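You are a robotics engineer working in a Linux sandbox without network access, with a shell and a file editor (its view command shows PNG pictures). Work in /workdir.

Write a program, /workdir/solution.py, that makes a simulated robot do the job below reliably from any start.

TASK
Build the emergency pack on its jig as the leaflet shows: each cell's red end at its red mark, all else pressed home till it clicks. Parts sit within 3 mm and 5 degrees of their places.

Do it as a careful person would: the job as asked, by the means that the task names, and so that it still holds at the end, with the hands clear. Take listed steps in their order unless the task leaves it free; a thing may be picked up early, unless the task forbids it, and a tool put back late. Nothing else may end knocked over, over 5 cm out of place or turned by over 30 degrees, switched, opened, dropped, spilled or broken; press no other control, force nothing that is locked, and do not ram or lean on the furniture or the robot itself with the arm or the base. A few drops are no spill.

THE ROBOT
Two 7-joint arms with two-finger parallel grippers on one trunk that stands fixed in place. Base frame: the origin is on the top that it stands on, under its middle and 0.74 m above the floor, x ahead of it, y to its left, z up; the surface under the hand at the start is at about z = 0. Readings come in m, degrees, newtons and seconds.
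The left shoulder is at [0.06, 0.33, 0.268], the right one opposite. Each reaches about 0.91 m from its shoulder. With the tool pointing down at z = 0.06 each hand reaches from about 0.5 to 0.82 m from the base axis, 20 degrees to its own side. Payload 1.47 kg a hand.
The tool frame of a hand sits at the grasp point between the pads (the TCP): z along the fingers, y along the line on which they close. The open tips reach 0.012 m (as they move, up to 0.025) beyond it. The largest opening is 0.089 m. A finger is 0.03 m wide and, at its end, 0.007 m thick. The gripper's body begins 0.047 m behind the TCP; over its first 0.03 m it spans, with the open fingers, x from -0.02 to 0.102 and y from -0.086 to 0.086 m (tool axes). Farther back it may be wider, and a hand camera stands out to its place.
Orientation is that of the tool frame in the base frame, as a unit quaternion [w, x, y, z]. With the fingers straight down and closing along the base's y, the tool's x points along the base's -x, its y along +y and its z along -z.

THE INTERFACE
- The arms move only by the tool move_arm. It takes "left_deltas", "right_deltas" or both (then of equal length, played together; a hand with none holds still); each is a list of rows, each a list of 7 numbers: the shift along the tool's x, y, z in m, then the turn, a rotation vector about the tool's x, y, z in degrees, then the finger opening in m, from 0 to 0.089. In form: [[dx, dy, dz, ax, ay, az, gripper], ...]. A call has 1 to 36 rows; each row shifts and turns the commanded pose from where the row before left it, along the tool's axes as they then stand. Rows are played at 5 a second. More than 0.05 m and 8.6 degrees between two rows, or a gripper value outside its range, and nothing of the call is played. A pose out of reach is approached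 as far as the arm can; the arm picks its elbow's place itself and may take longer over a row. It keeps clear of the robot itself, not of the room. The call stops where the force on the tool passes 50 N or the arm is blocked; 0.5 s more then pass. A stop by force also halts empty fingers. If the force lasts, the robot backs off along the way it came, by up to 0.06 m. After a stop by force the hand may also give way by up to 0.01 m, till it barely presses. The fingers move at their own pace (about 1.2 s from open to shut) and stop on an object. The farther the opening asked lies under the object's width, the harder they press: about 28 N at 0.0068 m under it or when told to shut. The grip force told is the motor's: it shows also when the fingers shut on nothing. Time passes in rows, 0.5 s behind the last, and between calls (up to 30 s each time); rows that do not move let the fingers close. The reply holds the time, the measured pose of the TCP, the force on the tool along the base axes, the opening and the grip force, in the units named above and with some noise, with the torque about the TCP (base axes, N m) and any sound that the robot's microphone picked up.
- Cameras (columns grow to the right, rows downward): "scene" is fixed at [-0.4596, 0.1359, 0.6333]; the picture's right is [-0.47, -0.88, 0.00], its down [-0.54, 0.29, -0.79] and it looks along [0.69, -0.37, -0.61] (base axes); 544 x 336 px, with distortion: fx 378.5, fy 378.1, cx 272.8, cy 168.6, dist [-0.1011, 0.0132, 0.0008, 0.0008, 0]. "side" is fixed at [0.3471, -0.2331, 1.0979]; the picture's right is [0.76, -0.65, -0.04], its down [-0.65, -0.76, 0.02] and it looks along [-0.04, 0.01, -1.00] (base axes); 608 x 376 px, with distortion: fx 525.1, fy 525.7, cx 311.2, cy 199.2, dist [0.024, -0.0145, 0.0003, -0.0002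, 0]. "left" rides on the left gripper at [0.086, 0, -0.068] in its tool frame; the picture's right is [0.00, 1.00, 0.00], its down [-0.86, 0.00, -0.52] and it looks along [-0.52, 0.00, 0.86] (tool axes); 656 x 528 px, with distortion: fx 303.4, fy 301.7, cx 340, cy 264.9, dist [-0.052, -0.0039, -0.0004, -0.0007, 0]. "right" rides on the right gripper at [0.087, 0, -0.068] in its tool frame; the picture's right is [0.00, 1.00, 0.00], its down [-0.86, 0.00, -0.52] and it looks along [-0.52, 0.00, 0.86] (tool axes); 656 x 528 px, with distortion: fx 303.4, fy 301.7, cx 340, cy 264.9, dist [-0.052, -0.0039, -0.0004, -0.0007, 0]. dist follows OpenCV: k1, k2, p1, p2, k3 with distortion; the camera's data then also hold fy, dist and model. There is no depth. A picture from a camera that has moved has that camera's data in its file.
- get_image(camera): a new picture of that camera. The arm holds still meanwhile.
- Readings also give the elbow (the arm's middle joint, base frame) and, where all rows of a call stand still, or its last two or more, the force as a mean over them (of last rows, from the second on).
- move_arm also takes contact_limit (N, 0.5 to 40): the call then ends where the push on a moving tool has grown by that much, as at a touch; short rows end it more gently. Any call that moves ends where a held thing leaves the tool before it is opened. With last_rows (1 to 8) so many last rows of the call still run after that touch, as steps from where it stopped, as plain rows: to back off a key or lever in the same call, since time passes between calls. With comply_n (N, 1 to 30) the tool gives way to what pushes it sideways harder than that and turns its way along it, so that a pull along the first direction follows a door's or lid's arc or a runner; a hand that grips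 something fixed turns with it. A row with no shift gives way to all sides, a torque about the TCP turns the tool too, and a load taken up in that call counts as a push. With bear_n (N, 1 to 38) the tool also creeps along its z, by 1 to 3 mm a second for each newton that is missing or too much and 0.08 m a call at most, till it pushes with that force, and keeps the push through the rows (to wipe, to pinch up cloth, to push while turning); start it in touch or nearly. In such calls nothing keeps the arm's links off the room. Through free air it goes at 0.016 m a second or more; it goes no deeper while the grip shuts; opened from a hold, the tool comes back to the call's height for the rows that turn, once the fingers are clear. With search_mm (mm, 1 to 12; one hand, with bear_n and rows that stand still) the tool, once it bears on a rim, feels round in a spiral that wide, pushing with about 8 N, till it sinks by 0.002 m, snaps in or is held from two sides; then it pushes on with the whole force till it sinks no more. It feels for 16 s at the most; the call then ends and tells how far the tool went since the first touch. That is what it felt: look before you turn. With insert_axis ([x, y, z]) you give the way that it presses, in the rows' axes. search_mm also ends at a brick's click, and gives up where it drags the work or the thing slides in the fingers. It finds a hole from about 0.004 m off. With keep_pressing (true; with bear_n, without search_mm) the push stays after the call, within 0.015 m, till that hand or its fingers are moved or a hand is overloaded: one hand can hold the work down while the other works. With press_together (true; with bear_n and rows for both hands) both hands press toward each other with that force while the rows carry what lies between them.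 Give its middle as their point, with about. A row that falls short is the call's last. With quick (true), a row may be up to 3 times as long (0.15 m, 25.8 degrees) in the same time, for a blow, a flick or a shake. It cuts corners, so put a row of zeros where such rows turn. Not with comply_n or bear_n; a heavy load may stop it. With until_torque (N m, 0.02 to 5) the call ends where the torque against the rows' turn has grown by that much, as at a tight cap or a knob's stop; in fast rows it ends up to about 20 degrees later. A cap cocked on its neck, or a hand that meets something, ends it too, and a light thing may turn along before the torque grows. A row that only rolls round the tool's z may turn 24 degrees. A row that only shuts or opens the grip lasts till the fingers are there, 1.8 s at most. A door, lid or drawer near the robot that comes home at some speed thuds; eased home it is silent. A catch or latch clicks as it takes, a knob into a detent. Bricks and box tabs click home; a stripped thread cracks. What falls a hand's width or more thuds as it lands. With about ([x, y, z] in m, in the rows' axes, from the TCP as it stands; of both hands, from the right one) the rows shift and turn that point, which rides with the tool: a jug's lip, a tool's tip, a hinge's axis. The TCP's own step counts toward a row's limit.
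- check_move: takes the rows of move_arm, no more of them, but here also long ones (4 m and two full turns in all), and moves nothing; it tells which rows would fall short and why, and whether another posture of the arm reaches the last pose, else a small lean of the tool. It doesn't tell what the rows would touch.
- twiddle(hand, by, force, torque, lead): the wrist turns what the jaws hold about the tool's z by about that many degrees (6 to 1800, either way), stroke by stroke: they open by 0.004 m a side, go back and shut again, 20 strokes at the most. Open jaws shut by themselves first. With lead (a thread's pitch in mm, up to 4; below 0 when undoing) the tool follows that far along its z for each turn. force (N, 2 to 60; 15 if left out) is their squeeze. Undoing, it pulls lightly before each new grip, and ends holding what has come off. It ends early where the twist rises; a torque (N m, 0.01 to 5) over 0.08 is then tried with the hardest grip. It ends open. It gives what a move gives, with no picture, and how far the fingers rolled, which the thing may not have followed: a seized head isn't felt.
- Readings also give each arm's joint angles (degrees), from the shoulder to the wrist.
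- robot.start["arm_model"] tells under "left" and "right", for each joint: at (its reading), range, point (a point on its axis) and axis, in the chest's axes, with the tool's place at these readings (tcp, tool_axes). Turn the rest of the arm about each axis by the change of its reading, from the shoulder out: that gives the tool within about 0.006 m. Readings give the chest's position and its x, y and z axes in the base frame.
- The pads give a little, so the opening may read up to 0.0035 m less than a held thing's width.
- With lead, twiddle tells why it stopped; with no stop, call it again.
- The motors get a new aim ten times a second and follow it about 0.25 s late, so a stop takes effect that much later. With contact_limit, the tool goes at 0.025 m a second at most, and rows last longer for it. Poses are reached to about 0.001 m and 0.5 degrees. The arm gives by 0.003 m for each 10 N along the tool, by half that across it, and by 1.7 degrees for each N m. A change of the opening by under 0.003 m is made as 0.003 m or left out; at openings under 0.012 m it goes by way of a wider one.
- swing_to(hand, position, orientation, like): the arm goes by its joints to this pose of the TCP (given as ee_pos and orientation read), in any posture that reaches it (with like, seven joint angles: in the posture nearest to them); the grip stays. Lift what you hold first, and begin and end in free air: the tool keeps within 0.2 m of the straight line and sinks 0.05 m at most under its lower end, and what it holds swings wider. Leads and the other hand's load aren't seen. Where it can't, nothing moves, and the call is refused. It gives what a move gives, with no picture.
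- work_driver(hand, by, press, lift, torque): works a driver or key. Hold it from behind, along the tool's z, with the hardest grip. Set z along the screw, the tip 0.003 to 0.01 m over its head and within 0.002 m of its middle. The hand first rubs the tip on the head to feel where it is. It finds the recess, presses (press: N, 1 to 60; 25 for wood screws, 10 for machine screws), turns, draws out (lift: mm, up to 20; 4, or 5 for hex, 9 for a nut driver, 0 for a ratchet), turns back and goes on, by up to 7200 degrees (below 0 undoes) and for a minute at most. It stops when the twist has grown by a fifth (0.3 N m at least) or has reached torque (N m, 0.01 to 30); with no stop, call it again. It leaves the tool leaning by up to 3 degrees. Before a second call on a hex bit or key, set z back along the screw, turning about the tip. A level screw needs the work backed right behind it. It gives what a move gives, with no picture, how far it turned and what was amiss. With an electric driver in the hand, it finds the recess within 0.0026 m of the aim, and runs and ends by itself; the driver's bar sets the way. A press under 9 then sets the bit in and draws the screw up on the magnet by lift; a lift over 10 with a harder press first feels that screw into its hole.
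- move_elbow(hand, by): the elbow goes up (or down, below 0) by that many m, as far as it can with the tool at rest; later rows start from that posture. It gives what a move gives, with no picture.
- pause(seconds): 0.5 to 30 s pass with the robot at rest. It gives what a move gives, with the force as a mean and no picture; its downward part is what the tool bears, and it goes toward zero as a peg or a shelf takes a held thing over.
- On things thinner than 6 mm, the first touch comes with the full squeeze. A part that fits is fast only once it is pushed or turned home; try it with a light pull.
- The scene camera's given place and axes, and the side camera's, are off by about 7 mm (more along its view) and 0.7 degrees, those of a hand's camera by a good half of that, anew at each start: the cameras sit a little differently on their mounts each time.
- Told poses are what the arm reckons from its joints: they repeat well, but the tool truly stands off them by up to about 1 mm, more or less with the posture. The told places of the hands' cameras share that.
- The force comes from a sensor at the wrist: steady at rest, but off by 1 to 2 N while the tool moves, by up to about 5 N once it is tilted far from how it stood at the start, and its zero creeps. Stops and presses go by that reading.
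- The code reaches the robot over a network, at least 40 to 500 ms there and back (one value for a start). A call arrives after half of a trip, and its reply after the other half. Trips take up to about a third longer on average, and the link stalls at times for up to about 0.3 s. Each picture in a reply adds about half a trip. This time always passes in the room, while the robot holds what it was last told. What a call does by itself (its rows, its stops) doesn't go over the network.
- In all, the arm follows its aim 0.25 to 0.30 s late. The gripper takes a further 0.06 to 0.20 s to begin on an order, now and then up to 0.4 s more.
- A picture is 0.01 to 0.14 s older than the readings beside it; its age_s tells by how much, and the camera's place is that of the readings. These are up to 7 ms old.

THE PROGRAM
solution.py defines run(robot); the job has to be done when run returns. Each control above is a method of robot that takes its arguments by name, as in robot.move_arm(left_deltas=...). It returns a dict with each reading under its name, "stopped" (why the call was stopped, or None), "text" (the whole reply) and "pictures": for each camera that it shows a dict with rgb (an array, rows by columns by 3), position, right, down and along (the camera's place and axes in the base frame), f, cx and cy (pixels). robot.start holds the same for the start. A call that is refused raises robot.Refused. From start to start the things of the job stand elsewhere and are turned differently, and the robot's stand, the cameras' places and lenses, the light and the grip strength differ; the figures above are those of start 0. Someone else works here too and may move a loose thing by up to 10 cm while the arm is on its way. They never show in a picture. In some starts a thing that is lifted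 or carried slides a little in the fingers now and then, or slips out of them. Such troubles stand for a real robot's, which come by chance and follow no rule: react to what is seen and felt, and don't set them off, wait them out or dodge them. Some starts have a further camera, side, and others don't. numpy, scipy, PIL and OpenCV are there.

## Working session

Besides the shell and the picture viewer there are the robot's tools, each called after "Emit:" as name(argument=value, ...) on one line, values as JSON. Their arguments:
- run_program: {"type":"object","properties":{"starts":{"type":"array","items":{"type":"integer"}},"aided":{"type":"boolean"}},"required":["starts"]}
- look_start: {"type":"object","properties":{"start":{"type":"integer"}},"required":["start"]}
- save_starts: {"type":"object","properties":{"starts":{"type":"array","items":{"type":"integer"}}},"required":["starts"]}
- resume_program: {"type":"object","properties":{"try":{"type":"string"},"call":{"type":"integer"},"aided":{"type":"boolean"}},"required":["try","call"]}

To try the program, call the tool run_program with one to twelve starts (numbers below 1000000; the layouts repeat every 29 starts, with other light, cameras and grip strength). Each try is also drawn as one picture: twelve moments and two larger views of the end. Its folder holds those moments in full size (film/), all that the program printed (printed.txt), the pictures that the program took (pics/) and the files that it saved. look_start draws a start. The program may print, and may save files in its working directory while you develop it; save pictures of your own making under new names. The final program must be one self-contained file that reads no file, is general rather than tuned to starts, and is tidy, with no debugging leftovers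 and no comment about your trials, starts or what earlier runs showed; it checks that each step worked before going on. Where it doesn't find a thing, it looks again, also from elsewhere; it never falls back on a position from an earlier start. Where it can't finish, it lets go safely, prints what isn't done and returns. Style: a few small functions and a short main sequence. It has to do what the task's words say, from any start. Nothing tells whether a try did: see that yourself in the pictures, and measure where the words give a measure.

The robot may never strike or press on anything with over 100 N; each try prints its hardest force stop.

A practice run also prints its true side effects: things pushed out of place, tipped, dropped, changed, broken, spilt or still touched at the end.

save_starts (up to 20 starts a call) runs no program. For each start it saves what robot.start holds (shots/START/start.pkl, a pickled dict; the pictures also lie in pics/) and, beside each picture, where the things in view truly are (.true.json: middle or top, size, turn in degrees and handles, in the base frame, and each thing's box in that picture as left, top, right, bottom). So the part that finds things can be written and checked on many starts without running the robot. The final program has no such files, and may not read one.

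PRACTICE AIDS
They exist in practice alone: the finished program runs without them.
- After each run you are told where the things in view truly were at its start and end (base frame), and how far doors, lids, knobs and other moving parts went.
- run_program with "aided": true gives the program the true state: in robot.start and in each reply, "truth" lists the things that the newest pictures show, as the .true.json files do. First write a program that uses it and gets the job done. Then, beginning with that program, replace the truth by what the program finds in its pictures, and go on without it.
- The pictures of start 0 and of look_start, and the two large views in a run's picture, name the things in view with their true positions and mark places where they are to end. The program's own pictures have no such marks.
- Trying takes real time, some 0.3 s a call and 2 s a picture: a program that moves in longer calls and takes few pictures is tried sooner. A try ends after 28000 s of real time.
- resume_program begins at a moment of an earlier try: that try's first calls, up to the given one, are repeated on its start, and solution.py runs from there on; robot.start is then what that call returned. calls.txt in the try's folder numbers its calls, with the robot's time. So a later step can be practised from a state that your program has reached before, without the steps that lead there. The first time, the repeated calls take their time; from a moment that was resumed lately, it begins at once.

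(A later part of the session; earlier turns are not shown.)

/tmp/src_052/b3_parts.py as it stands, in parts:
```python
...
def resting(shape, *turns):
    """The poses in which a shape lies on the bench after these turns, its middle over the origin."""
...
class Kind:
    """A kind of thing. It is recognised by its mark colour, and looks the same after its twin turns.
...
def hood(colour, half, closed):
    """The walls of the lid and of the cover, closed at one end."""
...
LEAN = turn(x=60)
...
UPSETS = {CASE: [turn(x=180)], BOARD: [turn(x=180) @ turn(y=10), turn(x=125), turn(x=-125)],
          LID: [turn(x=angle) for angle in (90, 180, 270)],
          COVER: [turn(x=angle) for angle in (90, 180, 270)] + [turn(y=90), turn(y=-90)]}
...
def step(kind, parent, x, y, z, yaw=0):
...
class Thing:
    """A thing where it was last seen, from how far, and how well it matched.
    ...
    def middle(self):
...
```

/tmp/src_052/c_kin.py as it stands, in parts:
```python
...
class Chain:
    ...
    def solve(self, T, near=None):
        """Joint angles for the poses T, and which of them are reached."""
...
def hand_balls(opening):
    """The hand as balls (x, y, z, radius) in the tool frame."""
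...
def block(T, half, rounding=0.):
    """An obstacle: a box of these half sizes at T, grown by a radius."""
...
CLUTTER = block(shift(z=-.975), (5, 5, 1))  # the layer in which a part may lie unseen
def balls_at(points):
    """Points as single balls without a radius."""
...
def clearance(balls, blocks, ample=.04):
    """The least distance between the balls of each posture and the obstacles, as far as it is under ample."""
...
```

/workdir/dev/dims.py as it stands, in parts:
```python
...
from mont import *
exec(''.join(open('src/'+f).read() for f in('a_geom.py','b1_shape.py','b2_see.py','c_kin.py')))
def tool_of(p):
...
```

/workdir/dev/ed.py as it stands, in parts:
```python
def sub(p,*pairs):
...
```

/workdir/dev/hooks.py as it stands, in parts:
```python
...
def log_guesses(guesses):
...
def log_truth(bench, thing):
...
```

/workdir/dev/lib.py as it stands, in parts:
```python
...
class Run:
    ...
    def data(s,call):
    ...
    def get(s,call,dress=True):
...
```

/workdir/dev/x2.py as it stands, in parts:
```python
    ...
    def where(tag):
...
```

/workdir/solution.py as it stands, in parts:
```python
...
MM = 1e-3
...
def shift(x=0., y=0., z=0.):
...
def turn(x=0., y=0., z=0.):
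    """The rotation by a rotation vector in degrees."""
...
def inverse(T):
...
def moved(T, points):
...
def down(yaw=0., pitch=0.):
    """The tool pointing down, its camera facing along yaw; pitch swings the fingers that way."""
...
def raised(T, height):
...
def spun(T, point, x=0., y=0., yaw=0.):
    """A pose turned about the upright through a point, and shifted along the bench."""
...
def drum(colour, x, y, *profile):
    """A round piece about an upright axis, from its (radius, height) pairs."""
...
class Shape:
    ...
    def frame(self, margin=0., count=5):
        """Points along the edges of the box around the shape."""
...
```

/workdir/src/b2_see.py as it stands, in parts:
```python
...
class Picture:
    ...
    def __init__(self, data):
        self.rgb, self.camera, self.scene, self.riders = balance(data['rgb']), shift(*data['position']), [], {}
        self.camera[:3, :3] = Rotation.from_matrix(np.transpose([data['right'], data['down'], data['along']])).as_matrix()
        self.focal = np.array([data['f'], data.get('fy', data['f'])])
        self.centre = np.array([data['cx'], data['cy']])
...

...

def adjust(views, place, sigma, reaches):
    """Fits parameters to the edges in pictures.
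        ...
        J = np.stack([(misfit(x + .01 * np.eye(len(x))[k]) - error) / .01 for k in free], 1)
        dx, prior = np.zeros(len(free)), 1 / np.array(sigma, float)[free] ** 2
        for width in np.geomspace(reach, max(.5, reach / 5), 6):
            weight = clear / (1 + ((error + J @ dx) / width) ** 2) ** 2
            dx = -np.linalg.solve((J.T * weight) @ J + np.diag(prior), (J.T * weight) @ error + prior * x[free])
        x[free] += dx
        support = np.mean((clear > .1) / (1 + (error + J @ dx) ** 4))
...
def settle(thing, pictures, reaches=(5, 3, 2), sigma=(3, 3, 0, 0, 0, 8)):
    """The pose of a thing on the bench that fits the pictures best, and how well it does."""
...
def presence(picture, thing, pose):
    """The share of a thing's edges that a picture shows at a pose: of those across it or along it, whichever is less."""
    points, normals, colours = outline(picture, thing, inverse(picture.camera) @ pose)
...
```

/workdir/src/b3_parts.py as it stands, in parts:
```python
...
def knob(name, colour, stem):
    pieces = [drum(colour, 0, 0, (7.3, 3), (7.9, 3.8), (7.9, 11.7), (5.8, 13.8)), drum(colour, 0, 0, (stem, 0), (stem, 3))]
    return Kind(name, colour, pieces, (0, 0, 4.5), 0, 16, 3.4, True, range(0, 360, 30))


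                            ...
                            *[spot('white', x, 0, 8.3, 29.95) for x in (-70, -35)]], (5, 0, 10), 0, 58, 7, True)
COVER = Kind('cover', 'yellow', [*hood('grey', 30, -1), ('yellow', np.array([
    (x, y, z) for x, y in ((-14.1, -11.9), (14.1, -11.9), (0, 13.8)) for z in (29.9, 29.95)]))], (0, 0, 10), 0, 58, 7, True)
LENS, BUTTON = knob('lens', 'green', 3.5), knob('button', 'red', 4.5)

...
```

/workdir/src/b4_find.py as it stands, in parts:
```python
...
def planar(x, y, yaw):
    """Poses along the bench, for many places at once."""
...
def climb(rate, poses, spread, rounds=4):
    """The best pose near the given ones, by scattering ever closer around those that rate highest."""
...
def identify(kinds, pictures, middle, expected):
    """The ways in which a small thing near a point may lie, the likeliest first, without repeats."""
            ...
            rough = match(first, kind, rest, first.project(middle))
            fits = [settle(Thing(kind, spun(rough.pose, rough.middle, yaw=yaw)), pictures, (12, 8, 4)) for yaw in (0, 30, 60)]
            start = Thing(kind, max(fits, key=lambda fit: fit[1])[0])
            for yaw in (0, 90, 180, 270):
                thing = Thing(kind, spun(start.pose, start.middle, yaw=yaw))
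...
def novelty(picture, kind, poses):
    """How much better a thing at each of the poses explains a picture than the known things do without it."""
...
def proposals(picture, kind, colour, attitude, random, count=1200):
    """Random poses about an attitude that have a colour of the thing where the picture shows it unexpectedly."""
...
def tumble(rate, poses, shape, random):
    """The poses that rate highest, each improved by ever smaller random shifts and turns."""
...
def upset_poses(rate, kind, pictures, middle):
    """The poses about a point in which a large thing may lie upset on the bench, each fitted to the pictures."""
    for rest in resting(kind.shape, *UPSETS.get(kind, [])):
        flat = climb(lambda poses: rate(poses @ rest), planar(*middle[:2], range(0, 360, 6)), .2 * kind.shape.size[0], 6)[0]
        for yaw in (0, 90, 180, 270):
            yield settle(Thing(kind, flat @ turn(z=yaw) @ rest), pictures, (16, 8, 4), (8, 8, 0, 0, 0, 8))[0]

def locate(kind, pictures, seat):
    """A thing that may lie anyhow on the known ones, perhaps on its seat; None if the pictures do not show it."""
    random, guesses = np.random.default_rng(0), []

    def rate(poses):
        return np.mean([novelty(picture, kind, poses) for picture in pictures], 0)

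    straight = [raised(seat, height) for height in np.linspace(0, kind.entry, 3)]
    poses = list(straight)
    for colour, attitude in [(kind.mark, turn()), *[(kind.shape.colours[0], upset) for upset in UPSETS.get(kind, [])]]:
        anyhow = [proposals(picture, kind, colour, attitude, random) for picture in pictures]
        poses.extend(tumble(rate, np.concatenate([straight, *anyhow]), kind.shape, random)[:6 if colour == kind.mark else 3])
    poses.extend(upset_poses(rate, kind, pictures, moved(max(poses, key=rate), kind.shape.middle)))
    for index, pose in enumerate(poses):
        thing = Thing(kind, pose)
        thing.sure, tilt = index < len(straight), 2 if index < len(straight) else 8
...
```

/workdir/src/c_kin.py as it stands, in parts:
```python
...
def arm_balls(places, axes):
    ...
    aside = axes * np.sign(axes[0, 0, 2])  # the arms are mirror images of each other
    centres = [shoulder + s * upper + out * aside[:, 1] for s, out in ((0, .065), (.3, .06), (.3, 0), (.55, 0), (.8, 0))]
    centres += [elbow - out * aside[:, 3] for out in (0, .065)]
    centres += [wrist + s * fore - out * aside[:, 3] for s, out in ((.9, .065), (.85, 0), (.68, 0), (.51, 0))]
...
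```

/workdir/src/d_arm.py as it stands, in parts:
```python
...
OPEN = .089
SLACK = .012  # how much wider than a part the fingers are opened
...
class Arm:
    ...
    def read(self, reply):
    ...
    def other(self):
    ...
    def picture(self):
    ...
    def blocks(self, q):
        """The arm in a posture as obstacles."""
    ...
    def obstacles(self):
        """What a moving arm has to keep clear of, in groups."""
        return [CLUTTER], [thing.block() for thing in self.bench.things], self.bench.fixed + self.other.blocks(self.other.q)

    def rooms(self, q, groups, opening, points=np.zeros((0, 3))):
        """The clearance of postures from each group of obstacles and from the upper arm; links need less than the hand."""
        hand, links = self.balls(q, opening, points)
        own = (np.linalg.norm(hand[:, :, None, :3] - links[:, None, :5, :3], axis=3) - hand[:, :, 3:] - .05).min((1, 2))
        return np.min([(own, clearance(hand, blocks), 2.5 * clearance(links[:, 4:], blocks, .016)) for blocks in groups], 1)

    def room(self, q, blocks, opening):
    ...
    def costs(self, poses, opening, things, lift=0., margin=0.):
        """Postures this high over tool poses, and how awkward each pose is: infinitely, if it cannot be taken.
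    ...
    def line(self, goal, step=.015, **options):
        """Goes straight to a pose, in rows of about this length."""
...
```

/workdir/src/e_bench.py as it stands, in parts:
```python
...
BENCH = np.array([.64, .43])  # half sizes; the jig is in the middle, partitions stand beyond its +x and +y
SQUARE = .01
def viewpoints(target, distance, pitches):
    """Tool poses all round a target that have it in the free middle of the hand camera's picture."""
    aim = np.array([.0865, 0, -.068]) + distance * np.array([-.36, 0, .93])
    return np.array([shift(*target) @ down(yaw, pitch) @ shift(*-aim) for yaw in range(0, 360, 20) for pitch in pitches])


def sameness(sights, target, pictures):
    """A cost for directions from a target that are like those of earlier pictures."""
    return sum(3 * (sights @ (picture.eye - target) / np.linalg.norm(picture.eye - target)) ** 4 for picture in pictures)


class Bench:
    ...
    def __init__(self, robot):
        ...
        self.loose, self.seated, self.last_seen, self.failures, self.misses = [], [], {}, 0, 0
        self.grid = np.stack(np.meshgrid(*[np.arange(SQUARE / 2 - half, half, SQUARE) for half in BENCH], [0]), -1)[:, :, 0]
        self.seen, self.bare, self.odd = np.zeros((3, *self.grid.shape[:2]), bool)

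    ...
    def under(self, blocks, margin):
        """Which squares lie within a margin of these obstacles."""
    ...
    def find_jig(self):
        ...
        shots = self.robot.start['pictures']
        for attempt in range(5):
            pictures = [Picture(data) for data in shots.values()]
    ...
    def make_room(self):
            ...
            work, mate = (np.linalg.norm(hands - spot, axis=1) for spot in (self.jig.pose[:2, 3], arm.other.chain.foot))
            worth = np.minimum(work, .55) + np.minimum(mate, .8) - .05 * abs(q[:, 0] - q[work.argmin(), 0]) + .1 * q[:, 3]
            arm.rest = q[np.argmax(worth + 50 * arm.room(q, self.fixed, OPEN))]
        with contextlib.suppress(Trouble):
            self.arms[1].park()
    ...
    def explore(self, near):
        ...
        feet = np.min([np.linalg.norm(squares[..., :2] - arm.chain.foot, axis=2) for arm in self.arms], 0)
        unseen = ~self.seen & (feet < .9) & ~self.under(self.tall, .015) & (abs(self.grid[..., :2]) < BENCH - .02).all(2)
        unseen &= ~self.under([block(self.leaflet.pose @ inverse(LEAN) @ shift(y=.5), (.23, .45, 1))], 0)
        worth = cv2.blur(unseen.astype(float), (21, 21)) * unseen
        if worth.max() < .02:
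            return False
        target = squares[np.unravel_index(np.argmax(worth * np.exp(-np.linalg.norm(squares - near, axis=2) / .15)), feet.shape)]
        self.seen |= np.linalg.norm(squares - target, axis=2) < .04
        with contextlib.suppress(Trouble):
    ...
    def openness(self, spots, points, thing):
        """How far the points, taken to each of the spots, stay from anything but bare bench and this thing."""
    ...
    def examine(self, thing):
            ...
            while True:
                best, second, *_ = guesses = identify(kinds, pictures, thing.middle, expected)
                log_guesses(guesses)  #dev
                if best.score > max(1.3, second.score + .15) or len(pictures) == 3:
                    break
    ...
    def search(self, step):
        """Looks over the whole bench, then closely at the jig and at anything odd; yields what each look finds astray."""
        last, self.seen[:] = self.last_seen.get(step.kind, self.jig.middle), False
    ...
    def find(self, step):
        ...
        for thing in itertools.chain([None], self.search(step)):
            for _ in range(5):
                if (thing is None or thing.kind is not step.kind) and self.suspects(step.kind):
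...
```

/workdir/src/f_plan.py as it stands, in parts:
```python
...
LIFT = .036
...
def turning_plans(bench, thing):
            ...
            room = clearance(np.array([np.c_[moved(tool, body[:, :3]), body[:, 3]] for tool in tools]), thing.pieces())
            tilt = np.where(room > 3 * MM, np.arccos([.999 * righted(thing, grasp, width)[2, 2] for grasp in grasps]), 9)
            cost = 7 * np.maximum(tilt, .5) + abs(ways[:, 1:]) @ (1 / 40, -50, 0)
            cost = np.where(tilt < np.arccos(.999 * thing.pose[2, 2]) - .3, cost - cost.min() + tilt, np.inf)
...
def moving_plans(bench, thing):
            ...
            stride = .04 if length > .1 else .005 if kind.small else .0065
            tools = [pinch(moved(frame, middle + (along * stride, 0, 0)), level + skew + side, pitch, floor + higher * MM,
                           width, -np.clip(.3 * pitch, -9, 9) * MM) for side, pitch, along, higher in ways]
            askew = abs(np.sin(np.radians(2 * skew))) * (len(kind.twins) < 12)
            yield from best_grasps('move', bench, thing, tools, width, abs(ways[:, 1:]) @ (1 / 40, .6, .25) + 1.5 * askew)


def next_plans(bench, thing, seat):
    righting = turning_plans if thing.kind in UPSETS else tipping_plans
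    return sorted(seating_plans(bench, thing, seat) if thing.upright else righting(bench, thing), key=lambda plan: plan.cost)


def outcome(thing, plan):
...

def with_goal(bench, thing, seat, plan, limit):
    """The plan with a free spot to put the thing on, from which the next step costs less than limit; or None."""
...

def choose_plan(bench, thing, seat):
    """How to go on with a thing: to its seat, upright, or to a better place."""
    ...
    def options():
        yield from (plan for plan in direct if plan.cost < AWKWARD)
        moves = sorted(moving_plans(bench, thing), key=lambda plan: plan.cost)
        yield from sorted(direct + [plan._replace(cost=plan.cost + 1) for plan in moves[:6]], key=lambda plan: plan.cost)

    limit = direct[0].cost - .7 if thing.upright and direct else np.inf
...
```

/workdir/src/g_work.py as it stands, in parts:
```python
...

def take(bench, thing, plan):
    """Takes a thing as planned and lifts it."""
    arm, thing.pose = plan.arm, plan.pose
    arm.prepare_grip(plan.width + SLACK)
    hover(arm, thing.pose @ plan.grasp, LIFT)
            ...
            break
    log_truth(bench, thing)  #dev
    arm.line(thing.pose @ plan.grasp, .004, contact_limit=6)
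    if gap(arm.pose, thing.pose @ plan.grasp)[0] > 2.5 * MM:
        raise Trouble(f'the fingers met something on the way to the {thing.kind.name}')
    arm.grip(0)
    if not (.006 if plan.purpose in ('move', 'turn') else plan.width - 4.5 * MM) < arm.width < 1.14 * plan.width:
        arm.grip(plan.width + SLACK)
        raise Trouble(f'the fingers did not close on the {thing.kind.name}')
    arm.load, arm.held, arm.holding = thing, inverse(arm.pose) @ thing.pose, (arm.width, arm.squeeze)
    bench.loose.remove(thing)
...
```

```bash
cd /workdir && rm -rf /tmp/src_pre_tidy && cp -r src /tmp/src_pre_tidy && ./r <<'E'
from ed import *
sub('b2_see.py',
('''        self.camera[:3, :3] = Rotation.from_matrix(np.transpose([data['right'], data['down'], data['along']])).as_matrix()
''','''        self.camera[:3, :3] = Rotation.from_matrix([data['right'], data['down'], data['along']]).as_matrix().T
'''),
('''"""The share of a thing's edges that a picture shows at a pose: of those across it or along it, whichever is less."""''',
 '''"""The share of a thing's edges that a picture shows at a pose: the lesser of those across and along it."""'''),
('''def adjust(views, place, sigma, reaches):''','''def robust_step(J, error, clear, prior, x, reach):
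    """The least-squares change of the parameters x, trusting large errors less and less."""
    dx = np.zeros(len(x))
    for width in np.geomspace(reach, max(.5, reach / 5), 6):
        weighted = J.T * clear / (1 + ((error + J @ dx) / width) ** 2) ** 2
        dx = -np.linalg.solve(weighted @ J + np.diag(prior), weighted @ error + prior * x)
    return dx


def adjust(views, place, sigma, reaches):'''),
('''        dx, prior = np.zeros(len(free)), 1 / np.array(sigma, float)[free] ** 2
        for width in np.geomspace(reach, max(.5, reach / 5), 6):
            weight = clear / (1 + ((error + J @ dx) / width) ** 2) ** 2
            dx = -np.linalg.solve((J.T * weight) @ J + np.diag(prior), (J.T * weight) @ error + prior * x[free])
''','''        dx = robust_step(J, error, clear, 1 / np.array(sigma, float)[free] ** 2, x[free], reach)
'''))
sub('b3_parts.py',
('''    pieces = [drum(colour, 0, 0, (7.3, 3), (7.9, 3.8), (7.9, 11.7), (5.8, 13.8)), drum(colour, 0, 0, (stem, 0), (stem, 3))]
''','''    pieces = [drum(colour, 0, 0, (7.3, 3), (7.9, 3.8), (7.9, 11.7), (5.8, 13.8)),
              drum(colour, 0, 0, (stem, 0), (stem, 3))]
'''),
('''COVER = Kind('cover', 'yellow', [*hood('grey', 30, -1), ('yellow', np.array([
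    (x, y, z) for x, y in ((-14.1, -11.9), (14.1, -11.9), (0, 13.8)) for z in (29.9, 29.95)]))], (0, 0, 10), 0, 58, 7, True)
''','''SIGN = np.array([(x, y, z) for x, y in ((-14.1, -11.9), (14.1, -11.9), (0, 13.8)) for z in (29.9, 29.95)])
COVER = Kind('cover', 'yellow', [*hood('grey', 30, -1), ('yellow', SIGN)], (0, 0, 10), 0, 58, 7, True)
'''))
sub('b4_find.py',
('''            fits = [settle(Thing(kind, spun(rough.pose, rough.middle, yaw=yaw)), pictures, (12, 8, 4)) for yaw in (0, 30, 60)]
''','''            fits = [settle(Thing(kind, spun(rough.pose, rough.middle, yaw=yaw)), pictures, (12, 8, 4))
                    for yaw in (0, 30, 60)]
'''),
('''    for rest in resting(kind.shape, *UPSETS.get(kind, [])):
        flat = climb(lambda poses: rate(poses @ rest), planar(*middle[:2], range(0, 360, 6)), .2 * kind.shape.size[0], 6)[0]
''','''    all_round = planar(*middle[:2], range(0, 360, 6))
    for rest in resting(kind.shape, *UPSETS.get(kind, [])):
        flat = climb(lambda poses: rate(poses @ rest), all_round, .2 * kind.shape.size[0], 6)[0]
'''),
('''def locate(kind, pictures, seat):
    """A thing that may lie anyhow on the known ones, perhaps on its seat; None if the pictures do not show it."""
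    random, guesses = np.random.default_rng(0), []

    def rate(poses):
        return np.mean([novelty(picture, kind, poses) for picture in pictures], 0)

    straight = [raised(seat, height) for height in np.linspace(0, kind.entry, 3)]
    poses = list(straight)
    for colour, attitude in [(kind.mark, turn()), *[(kind.shape.colours[0], upset) for upset in UPSETS.get(kind, [])]]:
        anyhow = [proposals(picture, kind, colour, attitude, random) for picture in pictures]
        poses.extend(tumble(rate, np.concatenate([straight, *anyhow]), kind.shape, random)[:6 if colour == kind.mark else 3])
    poses.extend(upset_poses(rate, kind, pictures, moved(max(poses, key=rate), kind.shape.middle)))
    for index, pose in enumerate(poses):
''','''def fallen_poses(rate, kind, pictures, straight):
    """The poses straight over a seat, and after them those in which a fallen thing most likely lies."""
    random, poses = np.random.default_rng(0), list(straight)
    for colour, attitude in [(kind.mark, turn()), *[(kind.shape.colours[0], upset) for upset in UPSETS.get(kind, [])]]:
        anyhow = np.concatenate([straight, *[proposals(each, kind, colour, attitude, random) for each in pictures]])
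        poses.extend(tumble(rate, anyhow, kind.shape, random)[:6 if colour == kind.mark else 3])
    return poses + list(upset_poses(rate, kind, pictures, moved(max(poses, key=rate), kind.shape.middle)))


def locate(kind, pictures, seat):
    """A thing that may lie anyhow on the known ones, perhaps on its seat; None if the pictures do not show it."""
    straight, guesses = [raised(seat, height) for height in np.linspace(0, kind.entry, 3)], []

    def rate(poses):
        return np.mean([novelty(picture, kind, poses) for picture in pictures], 0)

    for index, pose in enumerate(fallen_poses(rate, kind, pictures, straight)):
'''))
sub('c_kin.py',
('''    centres = [shoulder + s * upper + out * aside[:, 1] for s, out in ((0, .065), (.3, .06), (.3, 0), (.55, 0), (.8, 0))]
''','''    centres = [shoulder + s * upper + out * aside[:, 1] for s, out in ((0, .065), (.3, .06))]
    centres += [shoulder + s * upper for s in (.3, .55, .8)]
'''))
sub('d_arm.py',
('''        return [CLUTTER], [thing.block() for thing in self.bench.things], self.bench.fixed + self.other.blocks(self.other.q)
''','''        things = [thing.block() for thing in self.bench.things]
        return [CLUTTER], things, self.bench.fixed + self.other.blocks(self.other.q)
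'''),
('''"""The clearance of postures from each group of obstacles and from the upper arm; links need less than the hand."""''',
 '''"""The clearance of postures from each group of obstacles and from the upper arm; the links need less."""'''),
('''        return np.min([(own, clearance(hand, blocks), 2.5 * clearance(links[:, 4:], blocks, .016)) for blocks in groups], 1)
''','''        return np.min([(own, clearance(hand, each), 2.5 * clearance(links[:, 4:], each, .016)) for each in groups], 1)
'''))
sub('e_bench.py',
('''    aim = np.array([.0865, 0, -.068]) + distance * np.array([-.36, 0, .93])
    return np.array([shift(*target) @ down(yaw, pitch) @ shift(*-aim) for yaw in range(0, 360, 20) for pitch in pitches])
''','''    back = shift(-.0865, 0, .068) @ shift(.36 * distance, 0, -.93 * distance)
    return np.array([shift(*target) @ down(yaw, pitch) @ back for yaw in range(0, 360, 20) for pitch in pitches])
'''),
('''    return sum(3 * (sights @ (picture.eye - target) / np.linalg.norm(picture.eye - target)) ** 4 for picture in pictures)
''','''    return sum(3 * (sights @ (each.eye - target) / np.linalg.norm(each.eye - target)) ** 4 for each in pictures)
'''),
('''        self.grid = np.stack(np.meshgrid(*[np.arange(SQUARE / 2 - half, half, SQUARE) for half in BENCH], [0]), -1)[:, :, 0]
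''','''        self.grid = np.dstack(np.meshgrid(*[np.arange(SQUARE / 2 - half, half, SQUARE) for half in BENCH], [0]))
'''),
('for attempt in range(5):','for _ in range(5):'),
('''            worth = np.minimum(work, .55) + np.minimum(mate, .8) - .05 * abs(q[:, 0] - q[work.argmin(), 0]) + .1 * q[:, 3]
            arm.rest = q[np.argmax(worth + 50 * arm.room(q, self.fixed, OPEN))]
''','''            worth = np.minimum(work, .55) + np.minimum(mate, .8) - .05 * abs(q[:, 0] - q[work.argmin(), 0])
            arm.rest = q[np.argmax(worth + .1 * q[:, 3] + 50 * arm.room(q, self.fixed, OPEN))]
'''),
('''        unseen = ~self.seen & (feet < .9) & ~self.under(self.tall, .015) & (abs(self.grid[..., :2]) < BENCH - .02).all(2)
        unseen &= ~self.under([block(self.leaflet.pose @ inverse(LEAN) @ shift(y=.5), (.23, .45, 1))], 0)
''','''        behind_leaflet = block(self.leaflet.pose @ inverse(LEAN) @ shift(y=.5), (.215, .435, 1))
        unseen = ~self.seen & (feet < .9) & (abs(self.grid[..., :2]) < BENCH - .02).all(2)
        unseen &= ~self.under([*self.tall, behind_leaflet], .015)
'''),
('''        target = squares[np.unravel_index(np.argmax(worth * np.exp(-np.linalg.norm(squares - near, axis=2) / .15)), feet.shape)]
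''','''        target = squares.reshape(-1, 3)[np.argmax(worth * np.exp(-np.linalg.norm(squares - near, axis=2) / .15))]
'''),
('''"""Looks over the whole bench, then closely at the jig and at anything odd; yields what each look finds astray."""''',
 '''"""Looks over the bench, then closely at the jig and at anything odd; yields what each look finds astray."""'''),
('''                best, second, *_ = guesses = identify(kinds, pictures, thing.middle, expected)
                log_guesses(guesses)  #dev
''','''                best, second = identify(kinds, pictures, thing.middle, expected)[:2]
                log_guesses([best, second])  #dev
'''))
sub('f_plan.py',
('''            tilt = np.where(room > 3 * MM, np.arccos([.999 * righted(thing, grasp, width)[2, 2] for grasp in grasps]), 9)
''','''            tilt = np.arccos([.999 * righted(thing, grasp, width)[2, 2] for grasp in grasps]) + 9 * (room < 3 * MM)
'''),
('''            tools = [pinch(moved(frame, middle + (along * stride, 0, 0)), level + skew + side, pitch, floor + higher * MM,
                           width, -np.clip(.3 * pitch, -9, 9) * MM) for side, pitch, along, higher in ways]
            askew = abs(np.sin(np.radians(2 * skew))) * (len(kind.twins) < 12)
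            yield from best_grasps('move', bench, thing, tools, width, abs(ways[:, 1:]) @ (1 / 40, .6, .25) + 1.5 * askew)
''','''            tools = [pinch(moved(frame, middle + (along * stride, 0, 0)), level + skew + side, pitch, floor + up * MM,
                           width, -np.clip(.3 * pitch, -9, 9) * MM) for side, pitch, along, up in ways]
            askew = 1.5 * abs(np.sin(np.radians(2 * skew))) * (len(kind.twins) < 12)
            yield from best_grasps('move', bench, thing, tools, width, abs(ways[:, 1:]) @ (1 / 40, .6, .25) + askew)
'''),
('''    righting = turning_plans if thing.kind in UPSETS else tipping_plans
    return sorted(seating_plans(bench, thing, seat) if thing.upright else righting(bench, thing), key=lambda plan: plan.cost)
''','''    """The ways to take a thing one step toward its seat from where it lies, the easiest first."""
    righting = turning_plans if thing.kind in UPSETS else tipping_plans
    return easiest_first(seating_plans(bench, thing, seat) if thing.upright else righting(bench, thing))
'''),
('''def next_plans(''','''def easiest_first(plans):
    return sorted(plans, key=lambda plan: plan.cost)


def next_plans('''),
('''        moves = sorted(moving_plans(bench, thing), key=lambda plan: plan.cost)
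        yield from sorted(direct + [plan._replace(cost=plan.cost + 1) for plan in moves[:6]], key=lambda plan: plan.cost)
''','''        moves = easiest_first(moving_plans(bench, thing))
        yield from easiest_first(direct + [plan._replace(cost=plan.cost + 1) for plan in moves[:6]])
'''))
s=open('/workdir/src/f_plan.py').read()
a=s.index('def with_goal('); b=s.index('def choose_plan(')
s=s[:a]+'''def free_spots(bench, thing, plan, posed, ended):
    """Spots near the work that have room for a thing as it is set down and for the hand, and a cost for each."""
    extent = np.concatenate([moved(pose, thing.kind.shape.frame()) for pose in (posed, ended)])
    hand = hand_balls(plan.width + SLACK)
    hand = moved(posed @ plan.grasp, hand[:, :3]) - hand[:, 3:] * (0, 0, 1)
    hand = hand[hand[:, 2] < hand[:, 2].min() + .03]
    random, squares = np.random.default_rng(bench.failures), bench.squares.reshape(-1, 3)
    squares = squares[abs(np.linalg.norm(squares[:, :2] - plan.arm.chain.foot, axis=1) - .48) < .24]
    spots = planar(*squares[random.integers(len(squares), size=4000), :2].T, random.uniform(0, 360, 4000))
    room = np.minimum(bench.openness(spots, extent, thing) - .02, bench.openness(spots, hand, thing) - .012)
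    places = spots[:, :3, 3]
    dislike = sum(np.linalg.norm(places - end, axis=1) for end in (thing.middle, bench.jig.middle))
    dislike += 4 * (.15 - clearance(balls_at(places + (0, 0, .1)), bench.tall, .15))
    dislike += 8 * np.maximum(0, .15 - places[:, 0])
    order = np.argsort(dislike + (.6 + bench.failures) * random.random(len(spots)))
    keep = order[room[order] > 0][:200]
    return spots[keep], 1.5 * dislike[keep] + np.maximum(0, 1 - room[keep] / .03)


def with_goal(bench, thing, seat, plan, limit):
    """The plan with a free spot to put the thing on, from which the next step costs less than limit; or None."""
    posed, ended = outcome(thing, plan)
    spots, cost = free_spots(bench, thing, plan, posed, ended)
    if not len(spots):
        return None
    others, plans = [other for other in bench.things if other is not thing], []
    cost += plan.arm.costs(spots @ posed @ plan.grasp, plan.width + SLACK, others, LIFT)[1]
    for rank, i in enumerate(np.argsort(cost)[:80]):
        if cost[i] < np.inf and not (plans and (rank > 12 or cost[i] > min(plan.cost for plan in plans) - .5)):
            then = [step.cost for step in next_plans(bench, Thing(thing.kind, spots[i] @ ended), seat)]
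            plans += [plan._replace(cost=cost[i] + c, goal=spots[i] @ posed) for c in then[:1] if c < limit]
    return next(iter(easiest_first(plans)), None)


'''+s[b:]
open('/workdir/src/f_plan.py','w').write(s)
sub('g_work.py',
('''def take(bench, thing, plan):
    """Takes a thing as planned and lifts it."""
    arm, thing.pose = plan.arm, plan.pose
''','''def approach(bench, thing, plan):
    """Brings the open fingers just over a thing, checking in a picture that it is still there."""
    arm, thing.pose = plan.arm, plan.pose
'''),
('''    log_truth(bench, thing)  #dev
    arm.line(thing.pose @ plan.grasp, .004, contact_limit=6)
''','''    log_truth(bench, thing)  #dev


def take(bench, thing, plan):
    """Takes a thing as planned and lifts it."""
    arm = plan.arm
    approach(bench, thing, plan)
    arm.line(thing.pose @ plan.grasp, .004, contact_limit=6)
'''))
E
python3 dev/build.py final && python3 dev/lint.py && awk 'length>120 {print FNR": "$0}' solution.py; (OMP_NUM_THREADS=1 python3 dev/plantest.py 1 $(seq 0 14) | cut -c1-150 > /tmp/c1 &  OMP_NUM_THREADS=1 python3 dev/plantest.py 1 $(seq 15 28) | cut -c1-150 > /tmp/c2; wait; cat /tmp/c1 /tmp/c2)
```

```text
2101 lines
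lines 2102 over 120: 1 max 121
long adjust 29
unused run
long search 30
long dress 27
stored only []
blank runs [] dev []
2006:     """Whether a part gives two signs out of three: its click, its look from an arm above it, its height to the touch."""
0 case:Sr4 fuse:Mr(-20)TrSr0 gree:Mr(-20)TrSr0 oran:Mr(-0)TrSl1 cord:Ml(-0)TrSr0 swings 167 cpu 34
1 fuse:Ml(-0)TlSl1 swings 137 cpu 23
2 fuse:Mr(-20)TrSr0 cord:Mr(-30)TrSr0 swings 148 cpu 24
3 rela:Ml(-10)Sl0 cord:Ml(-30)TlSl0 cord:Ml(-0)TlSl0 swings 144 cpu 27
4 fuse:Ml(-30)TlSl0 rela:Mr(-30)Sr0 gree:Mr(-0)TrSr0 swings 156 cpu 26
5 rela:Sl3 gree:Ml(-0)TlSl0 cord:Ml(-0)TlSl0 swings 142 cpu 22
6 rela:Ml(-40)Sl0 oran:Ml(-10)TlSl0 swings 133 cpu 25
7 gree:Mr(-0)TrSr0 cell:Sr3 butt:Sr3 swings 162 cpu 28
8 cord:Mr(-10)TrSr0 cell:Ml(-20)Sl0 cell:Mr(-30)Sr0 cove:Ml(-0)Sl0 swings 176 cpu 44
9 lid:Mr(50)Sr0 cove:Mr(40)Sr0 swings 142 cpu 20
10 fuse:Ml(-20)TlSl0 gree:Mr(-0)TrSr0 cord:Mr(-0)TrSr0 swings 159 cpu 34
11 oran:Ml(-0)TlSl0 cord:Ml(-0)TlSl0 cord:Ml(-30)TlSl0 swings 168 cpu 40
12 gree:Ml(-10)TlSl1 oran:Ml(-40)TlSl0 cord:Ml(-30)TlSr1 cord:Mr(-20)TrSr0 cove:Sl3 swings 165 cpu 36
13 gree:Mr(-20)TrSr0 cord:Mr(-20)TrSr0 cell:Ml(-20)Sl0 cove:Ml(-20)Sl0 swings 174 cpu 49
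14 rela:Ml(-20)Sl0 oran:Ml(-10)TlSl0 cord:Ml(-40)TlSl0 swings 145 cpu 28
15  swings 137 cpu 21
16 cord:Mr(-0)TrSr0 lens:Ml(-30)Sl0 swings 143 cpu 18
17 gree:Mr(-0)TrSr0 cord:Mr(-0)TrSr0 cove:Mr(-30)Sr0 swings 153 cpu 22
18 oran:Mr(-0)TrSr0 cord:Mr(-10)TrSr0 cove:Mr(-30)Sr0 swings 154 cpu 24
19 fuse:Mr(10)TrSr0 gree:Ml(-40)TlSl0 cord:Mr(-0)TrSr0 cove:Ml(-20)Sl0 swings 170 cpu 30
20 cord:Ml(-0)TlSl0 swings 124 cpu 31
21 cove:Mr(20)Sr0 swings 133 cpu 16
22 rela:Sl3 gree:Mr(-20)TrSr0 swings 169 cpu 30
23 gree:Mr(-0)TrSr0 cord:Mr(-10)TrSr0 cord:Mr(10)TrSr0 swings 151 cpu 20
24 gree:Ml(-0)TlSl0 oran:Ml(-20)TlSl0 swings 153 cpu 37
25  swings 131 cpu 15
26 fuse:Ml(-30)TlSl0 cord:Ml(-0)TlSl0 swings 142 cpu 26
27 fuse:Ml(-20)TrSr0 gree:Mr(-30)TrSr0 cord:Ml(-40)TrSr0 swings 153 cpu 21
28 fuse:Mr(10)TrSr0 gree:Mr(-10)TrSr0 cord:Ml(-0)TlSl0 cove:Ml(30)Sl0 swings 159 cpu 25
```

```bash
cd /workdir && sed -i 's/its click, its look from an arm above it, its height to the touch/its click, its look from above, its height to the touch/' src/g_work.py && python3 dev/build.py maxfail=14
```

```text
2336 lines
```

Emit:
run_program(starts=[202,204,211,215,216,203], aided=true)

```text
start 202: the program ran to its end; ended at 1665 s after 821 calls; force stops 0; side effects: none; picture: runs/057_start202/film.png
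truly, at the start (base frame, m): white pack case middle [0.432, -0.183, 0.008], turned 137.0 degrees; charger board middle [0.223, -0.096, 0.01], turned 54.0 degrees; yellow cell middle [0.649, -0.119, 0.015], turned -5.0 degrees; yellow cell middle [0.696, -0.123, 0.015], turned -5.0 degrees; yellow cell middle [0.744, -0.127, 0.015], turned -5.0 degrees; blue relay middle [0.367, 0.128, 0.009], turned -126.0 degrees; red fuse middle [0.062, 0.131, 0.006], turned -159.0 degrees; orange mains terminal middle [0.294, 0.15, 0.007], turned -98.0 degrees; green lamp terminal middle [0.144, 0.0, 0.007], turned -34.0 degrees; cord grip middle [0.39, 0.173, 0.006], turned -16.0 degrees; cord grip middle [0.226, -0.223, 0.006], turned 77.0 degrees; long pack lid middle [0.709, 0.108, 0.015], turned 175.0 degrees; grey terminal cover middle [0.796, 0.011, 0.015], turned 136.0 degrees; red test button middle [0.631, -0.26, 0.007], turned 165.0 degrees; green charge lens middle [0.704, -0.055, 0.007], turned -120.0 degrees; emergency pack leaflet middle [0.388, 0.306, 0.133], turned -6.0 degrees
truly, at the end (base frame, m): white pack case middle [0.448, 0.007, 0.018], turned -5.0 degrees; charger board middle [0.405, 0.011, 0.026], turned -5.0 degrees; yellow cell middle [0.481, 0.004, 0.026], turned -5.0 degrees; yellow cell middle [0.516, 0.002, 0.025], turned 175.0 degrees; yellow cell middle [0.549, 0.0, 0.025], turned -5.0 degrees; blue relay middle [0.401, 0.022, 0.027], turned -5.0 degrees; red fuse middle [0.399, -0.002, 0.026], turned 175.0 degrees; orange mains terminal middle [0.364, 0.026, 0.026], turned -5.0 degrees; green lamp terminal middle [0.362, 0.003, 0.026], turned -5.0 degrees; cord grip middle [0.336, 0.005, 0.023], turned 175.0 degrees; cord grip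 middle [0.338, 0.028, 0.023], turned -5.0 degrees; long pack lid middle [0.479, 0.005, 0.029], turned -5.0 degrees; grey terminal cover middle [0.35, 0.015, 0.029], turned -4.0 degrees; red test button middle [0.41, 0.01, 0.047], turned -136.0 degrees; green charge lens middle [0.444, 0.007, 0.048], turned -61.0 degrees; emergency pack leaflet middle [0.388, 0.306, 0.133], turned -6.0 degrees
Trying again: the case slipped out of the fingers.
Trying again: the lens slipped out of the fingers.
Trying again: the fingers did not close on the lens.
The pack is built.
calls 818 t 1664.9 cpu 222

start 204: the program ran to its end; ended at 995 s after 635 calls; force stops 0; side effects: none; picture: runs/057_start204/film.png
truly, at the start (base frame, m): white pack case middle [0.216, -0.002, 0.008], turned -87.0 degrees; charger board middle [0.492, 0.316, 0.01], turned 175.0 degrees; yellow cell middle [0.211, -0.189, 0.015], turned -88.0 degrees; yellow cell middle [0.212, -0.237, 0.015], turned -88.0 degrees; yellow cell middle [0.213, -0.285, 0.015], turned -88.0 degrees; blue relay middle [0.092, -0.018, 0.009], turned 75.0 degrees; red fuse middle [0.295, 0.448, 0.006], turned -99.0 degrees; orange mains terminal middle [0.424, 0.16, 0.007], turned 138.0 degrees; green lamp terminal middle [0.39, 0.236, 0.007], turned 140.0 degrees; cord grip middle [0.153, 0.02, 0.006], turned 38.0 degrees; cord grip middle [0.271, 0.364, 0.006], turned -113.0 degrees; long pack lid middle [0.386, -0.256, 0.015], turned 84.0 degrees; grey terminal cover middle [0.286, -0.361, 0.015], turned -109.0 degrees; red test button middle [0.425, -0.053, 0.007], turned 97.0 degrees; green charge lens middle [0.436, 0.014, 0.007], turned -84.0 degrees; emergency pack leaflet middle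 [0.617, 0.02, 0.133], turned -90.0 degrees
truly, at the end (base frame, m): white pack case middle [0.314, 0.024, 0.018], turned -88.0 degrees; charger board middle [0.312, 0.066, 0.026], turned -88.0 degrees; yellow cell middle [0.316, -0.009, 0.025], turned -88.0 degrees; yellow cell middle [0.316, -0.043, 0.025], turned 92.0 degrees; yellow cell middle [0.318, -0.077, 0.026], turned -88.0 degrees; blue relay middle [0.322, 0.072, 0.027], turned 92.0 degrees; red fuse middle [0.299, 0.071, 0.026], turned 92.0 degrees; orange mains terminal middle [0.322, 0.109, 0.026], turned 92.0 degrees; green lamp terminal middle [0.3, 0.108, 0.026], turned 92.0 degrees; cord grip middle [0.322, 0.136, 0.023], turned -88.0 degrees; cord grip middle [0.299, 0.135, 0.023], turned 92.0 degrees; long pack lid middle [0.315, -0.007, 0.029], turned -88.0 degrees; grey terminal cover middle [0.311, 0.122, 0.029], turned -88.0 degrees; red test button middle [0.313, 0.063, 0.047], turned 129.0 degrees; green charge lens middle [0.314, 0.028, 0.047], turned -16.0 degrees
The pack is built.
calls 632 t 995.2 cpu 59

start 211: the program ran to its end; ended at 1265 s after 729 calls; force stops 1, the hardest at 50 N; side effects: none; picture: runs/057_start211/film.png
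truly, at the start (base frame, m): white pack case middle [0.201, -0.062, 0.008], turned -93.0 degrees; charger board middle [0.339, 0.166, 0.01], turned -81.0 degrees; yellow cell middle [0.191, -0.272, 0.015], turned -93.0 degrees; yellow cell middle [0.189, -0.32, 0.015], turned -93.0 degrees; yellow cell middle [0.187, -0.368, 0.015], turned -93.0 degrees; blue relay middle [0.472, 0.067, 0.009], turned 80.0 degrees; red fuse middle [0.41, -0.071, 0.006], turned -132.0 degrees; orange mains terminal middle [0.433, -0.024, 0.007], turned -80.0 degrees; green lamp terminal middle [0.351, 0.302, 0.007], turned 66.0 degrees; cord grip middle [0.114, -0.097, 0.006], turned -145.0 degrees; cord grip middle [0.222, 0.275, 0.006], turned -12.0 degrees; long pack lid middle [0.309, -0.342, 0.015], turned 91.0 degrees; grey terminal cover middle [0.025, -0.118, 0.015], turned -169.0 degrees; red test button middle [0.383, -0.403, 0.007], turned 2.0 degrees; green charge lens middle [0.271, -0.504, 0.007], turned -37.0 degrees; emergency pack leaflet middle [0.614, -0.094, 0.133], turned -89.0 degrees
truly, at the end (base frame, m): white pack case middle [0.311, -0.068, 0.018], turned -93.0 degrees; charger board middle [0.313, -0.026, 0.026], turned -93.0 degrees; yellow cell middle [0.31, -0.102, 0.026], turned -92.0 degrees; yellow cell middle [0.308, -0.136, 0.025], turned 88.0 degrees; yellow cell middle [0.306, -0.17, 0.025], turned -93.0 degrees; blue relay middle [0.323, -0.022, 0.027], turned -93.0 degrees; red fuse middle [0.3, -0.02, 0.026], turned -95.0 degrees; orange mains terminal middle [0.326, 0.015, 0.026], turned 87.0 degrees; green lamp terminal middle [0.304, 0.016, 0.026], turned -93.0 degrees; cord grip middle [0.304, 0.044, 0.023], turned -92.0 degrees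; cord grip middle [0.328, 0.042, 0.023], turned -93.0 degrees; long pack lid middle [0.309, -0.1, 0.029], turned -93.0 degrees; grey terminal cover middle [0.315, 0.03, 0.029], turned -93.0 degrees; red test button middle [0.312, -0.03, 0.048], turned -32.0 degrees; green charge lens middle [0.311, -0.065, 0.047], turned -17.0 degrees
The pack is built.
calls 728 t 1264.5 cpu 86

start 215: the program ran to its end; ended at 1566 s after 785 calls; force stops 0; side effects: none; picture: runs/057_start215/film.png
truly, at the start (base frame, m): white pack case middle [0.172, 0.138, 0.008], turned -89.0 degrees; charger board middle [0.312, 0.401, 0.01], turned 151.0 degrees; yellow cell middle [0.161, -0.081, 0.015], turned -92.0 degrees; yellow cell middle [0.159, -0.129, 0.015], turned -92.0 degrees; yellow cell middle [0.158, -0.177, 0.015], turned -92.0 degrees; blue relay middle [0.389, 0.121, 0.009], turned -130.0 degrees; red fuse middle [0.379, 0.21, 0.006], turned -94.0 degrees; orange mains terminal middle [0.137, 0.375, 0.007], turned 36.0 degrees; green lamp terminal middle [0.179, 0.532, 0.007], turned 20.0 degrees; cord grip middle [0.206, 0.351, 0.006], turned 111.0 degrees; cord grip middle [0.051, 0.059, 0.006], turned 32.0 degrees; long pack lid middle [0.483, -0.125, 0.015], turned -133.0 degrees; grey terminal cover middle [0.0, -0.173, 0.015], turned 100.0 degrees; red test button middle [0.352, -0.032, 0.007], turned -148.0 degrees; green charge lens middle [0.007, 0.104, 0.007], turned 77.0 degrees; emergency pack leaflet middle [0.548, 0.233, 0.133], turned -90.0 degrees
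truly, at the end (base frame, m): white pack case middle [0.277, 0.126, 0.018], turned -92.0 degrees; charger board middle [0.277, 0.168, 0.026], turned -92.0 degrees; yellow cell middle [0.276, 0.092, 0.025], turned -92.0 degrees; yellow cell middle [0.275, 0.058, 0.025], turned -92.0 degrees; yellow cell middle [0.275, 0.023, 0.025], turned -92.0 degrees; blue relay middle [0.288, 0.172, 0.027], turned 89.0 degrees; red fuse middle [0.264, 0.173, 0.026], turned 88.0 degrees; orange mains terminal middle [0.29, 0.209, 0.026], turned 88.0 degrees; green lamp terminal middle [0.267, 0.21, 0.026], turned 88.0 degrees; cord grip middle [0.291, 0.236, 0.023], turned 88.0 degrees; cord grip middle [0.268, 0.237, 0.023], turned 88.0 degrees; long pack lid middle [0.276, 0.094, 0.029], turned -92.0 degrees; grey terminal cover middle [0.279, 0.224, 0.029], turned -92.0 degrees; red test button middle [0.277, 0.164, 0.048], turned 21.0 degrees; green charge lens middle [0.277, 0.129, 0.047], turned 103.0 degrees
Trying again: the cell slipped out of the fingers.
Trying again: the left arm has no free way.
Trying again: the left arm has no free way.
The pack is built.
calls 785 t 1566.2 cpu 157

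start 216: the program ran to its end; ended at 1578 s after 811 calls; force stops 0; side effects: none; picture: runs/057_start216/film.png
truly, at the start (base frame, m): white pack case middle [0.176, 0.064, 0.008], turned 81.0 degrees; charger board middle [0.394, 0.021, 0.01], turned 117.0 degrees; yellow cell middle [0.177, -0.215, 0.015], turned -88.0 degrees; yellow cell middle [0.179, -0.263, 0.015], turned -88.0 degrees; yellow cell middle [0.18, -0.311, 0.015], turned -88.0 degrees; blue relay middle [0.158, -0.144, 0.009], turned -167.0 degrees; red fuse middle [0.331, 0.272, 0.006], turned 129.0 degrees; orange mains terminal middle [0.271, 0.265, 0.007], turned -43.0 degrees; green lamp terminal middle [0.076, 0.216, 0.007], turned -78.0 degrees; cord grip middle [0.085, 0.053, 0.006], turned 142.0 degrees; cord grip middle [0.217, 0.257, 0.006], turned 53.0 degrees; long pack lid middle [0.402, -0.239, 0.015], turned -154.0 degrees; grey terminal cover middle [0.078, -0.175, 0.015], turned 150.0 degrees; red test button middle [0.228, -0.242, 0.007], turned 87.0 degrees; green charge lens middle [0.366, -0.406, 0.007], turned 109.0 degrees; emergency pack leaflet middle [0.567, 0.103, 0.133], turned -90.0 degrees
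truly, at the end (base frame, m): white pack case middle [0.28, -0.001, 0.018], turned -88.0 degrees; charger board middle [0.279, 0.04, 0.026], turned -88.0 degrees; yellow cell middle [0.283, -0.069, 0.025], turned 92.0 degrees; yellow cell middle [0.282, -0.035, 0.026], turned -88.0 degrees; yellow cell middle [0.285, -0.103, 0.025], turned -88.0 degrees; blue relay middle [0.289, 0.046, 0.027], turned 91.0 degrees; red fuse middle [0.266, 0.045, 0.026], turned -90.0 degrees; orange mains terminal middle [0.289, 0.083, 0.026], turned -87.0 degrees; green lamp terminal middle [0.266, 0.082, 0.026], turned 92.0 degrees; cord grip middle [0.265, 0.109, 0.023], turned -88.0 degrees; cord grip middle [0.289, 0.11, 0.023], turned 92.0 degrees; long pack lid middle [0.281, -0.033, 0.029], turned -88.0 degrees; grey terminal cover middle [0.277, 0.096, 0.029], turned -88.0 degrees; red test button middle [0.279, 0.037, 0.047], turned -158.0 degrees; green charge lens middle [0.28, 0.002, 0.047], turned -26.0 degrees
Trying again: the board slipped out of the fingers.
The pack is built.
calls 806 t 1577.8 cpu 96

start 203: the program ran to its end; ended at 1207 s after 701 calls; force stops 0; side effects: none; picture: runs/057_start203/film.png
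truly, at the start (base frame, m): white pack case middle [0.169, -0.284, 0.008], turned -46.0 degrees; charger board middle [0.075, 0.118, 0.01], turned 161.0 degrees; yellow cell middle [0.409, -0.403, 0.015], turned -41.0 degrees; yellow cell middle [0.446, -0.435, 0.015], turned -41.0 degrees; yellow cell middle [0.482, -0.466, 0.015], turned -41.0 degrees; blue relay middle [0.221, -0.012, 0.009], turned 63.0 degrees; red fuse middle [0.251, -0.249, 0.006], turned 12.0 degrees; orange mains terminal middle [0.376, -0.135, 0.007], turned -110.0 degrees; green lamp terminal middle [0.1, -0.075, 0.007], turned 166.0 degrees; cord grip middle [0.225, 0.069, 0.006], turned -20.0 degrees; cord grip middle [0.152, -0.149, 0.006], turned -43.0 degrees; long pack lid middle [0.392, -0.512, 0.015], turned -51.0 degrees; grey terminal cover middle [0.6, -0.438, 0.015], turned 86.0 degrees; red test button middle [0.554, -0.366, 0.007], turned -3.0 degrees; green charge lens middle [0.623, -0.261, 0.007], turned -151.0 degrees; emergency pack leaflet middle [0.495, 0.058, 0.133], turned -44.0 degrees
truly, at the end (base frame, m): white pack case middle [0.323, -0.183, 0.018], turned -41.0 degrees; charger board middle [0.291, -0.156, 0.026], turned -41.0 degrees; yellow cell middle [0.348, -0.205, 0.026], turned -41.0 degrees; yellow cell middle [0.373, -0.228, 0.026], turned 140.0 degrees; yellow cell middle [0.401, -0.249, 0.025], turned -41.0 degrees; blue relay middle [0.294, -0.144, 0.027], turned -40.0 degrees; red fuse middle [0.279, -0.162, 0.026], turned -41.0 degrees; orange mains terminal middle [0.267, -0.12, 0.026], turned -41.0 degrees; green lamp terminal middle [0.252, -0.137, 0.026], turned -40.0 degrees; cord grip middle [0.246, -0.101, 0.023], turned -41.0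 degrees; cord grip middle [0.231, -0.119, 0.023], turned -41.0 degrees; long pack lid middle [0.347, -0.204, 0.029], turned -41.0 degrees; grey terminal cover middle [0.249, -0.119, 0.029], turned -40.0 degrees; red test button middle [0.293, -0.158, 0.047], turned 5.0 degrees; green charge lens middle [0.32, -0.181, 0.047], turned 94.0 degrees; emergency pack leaflet middle [0.495, 0.058, 0.133], turned -44.0 degrees
Trying again: the case is no longer where it was seen.
The pack is built.
calls 695 t 1207.4 cpu 102
```

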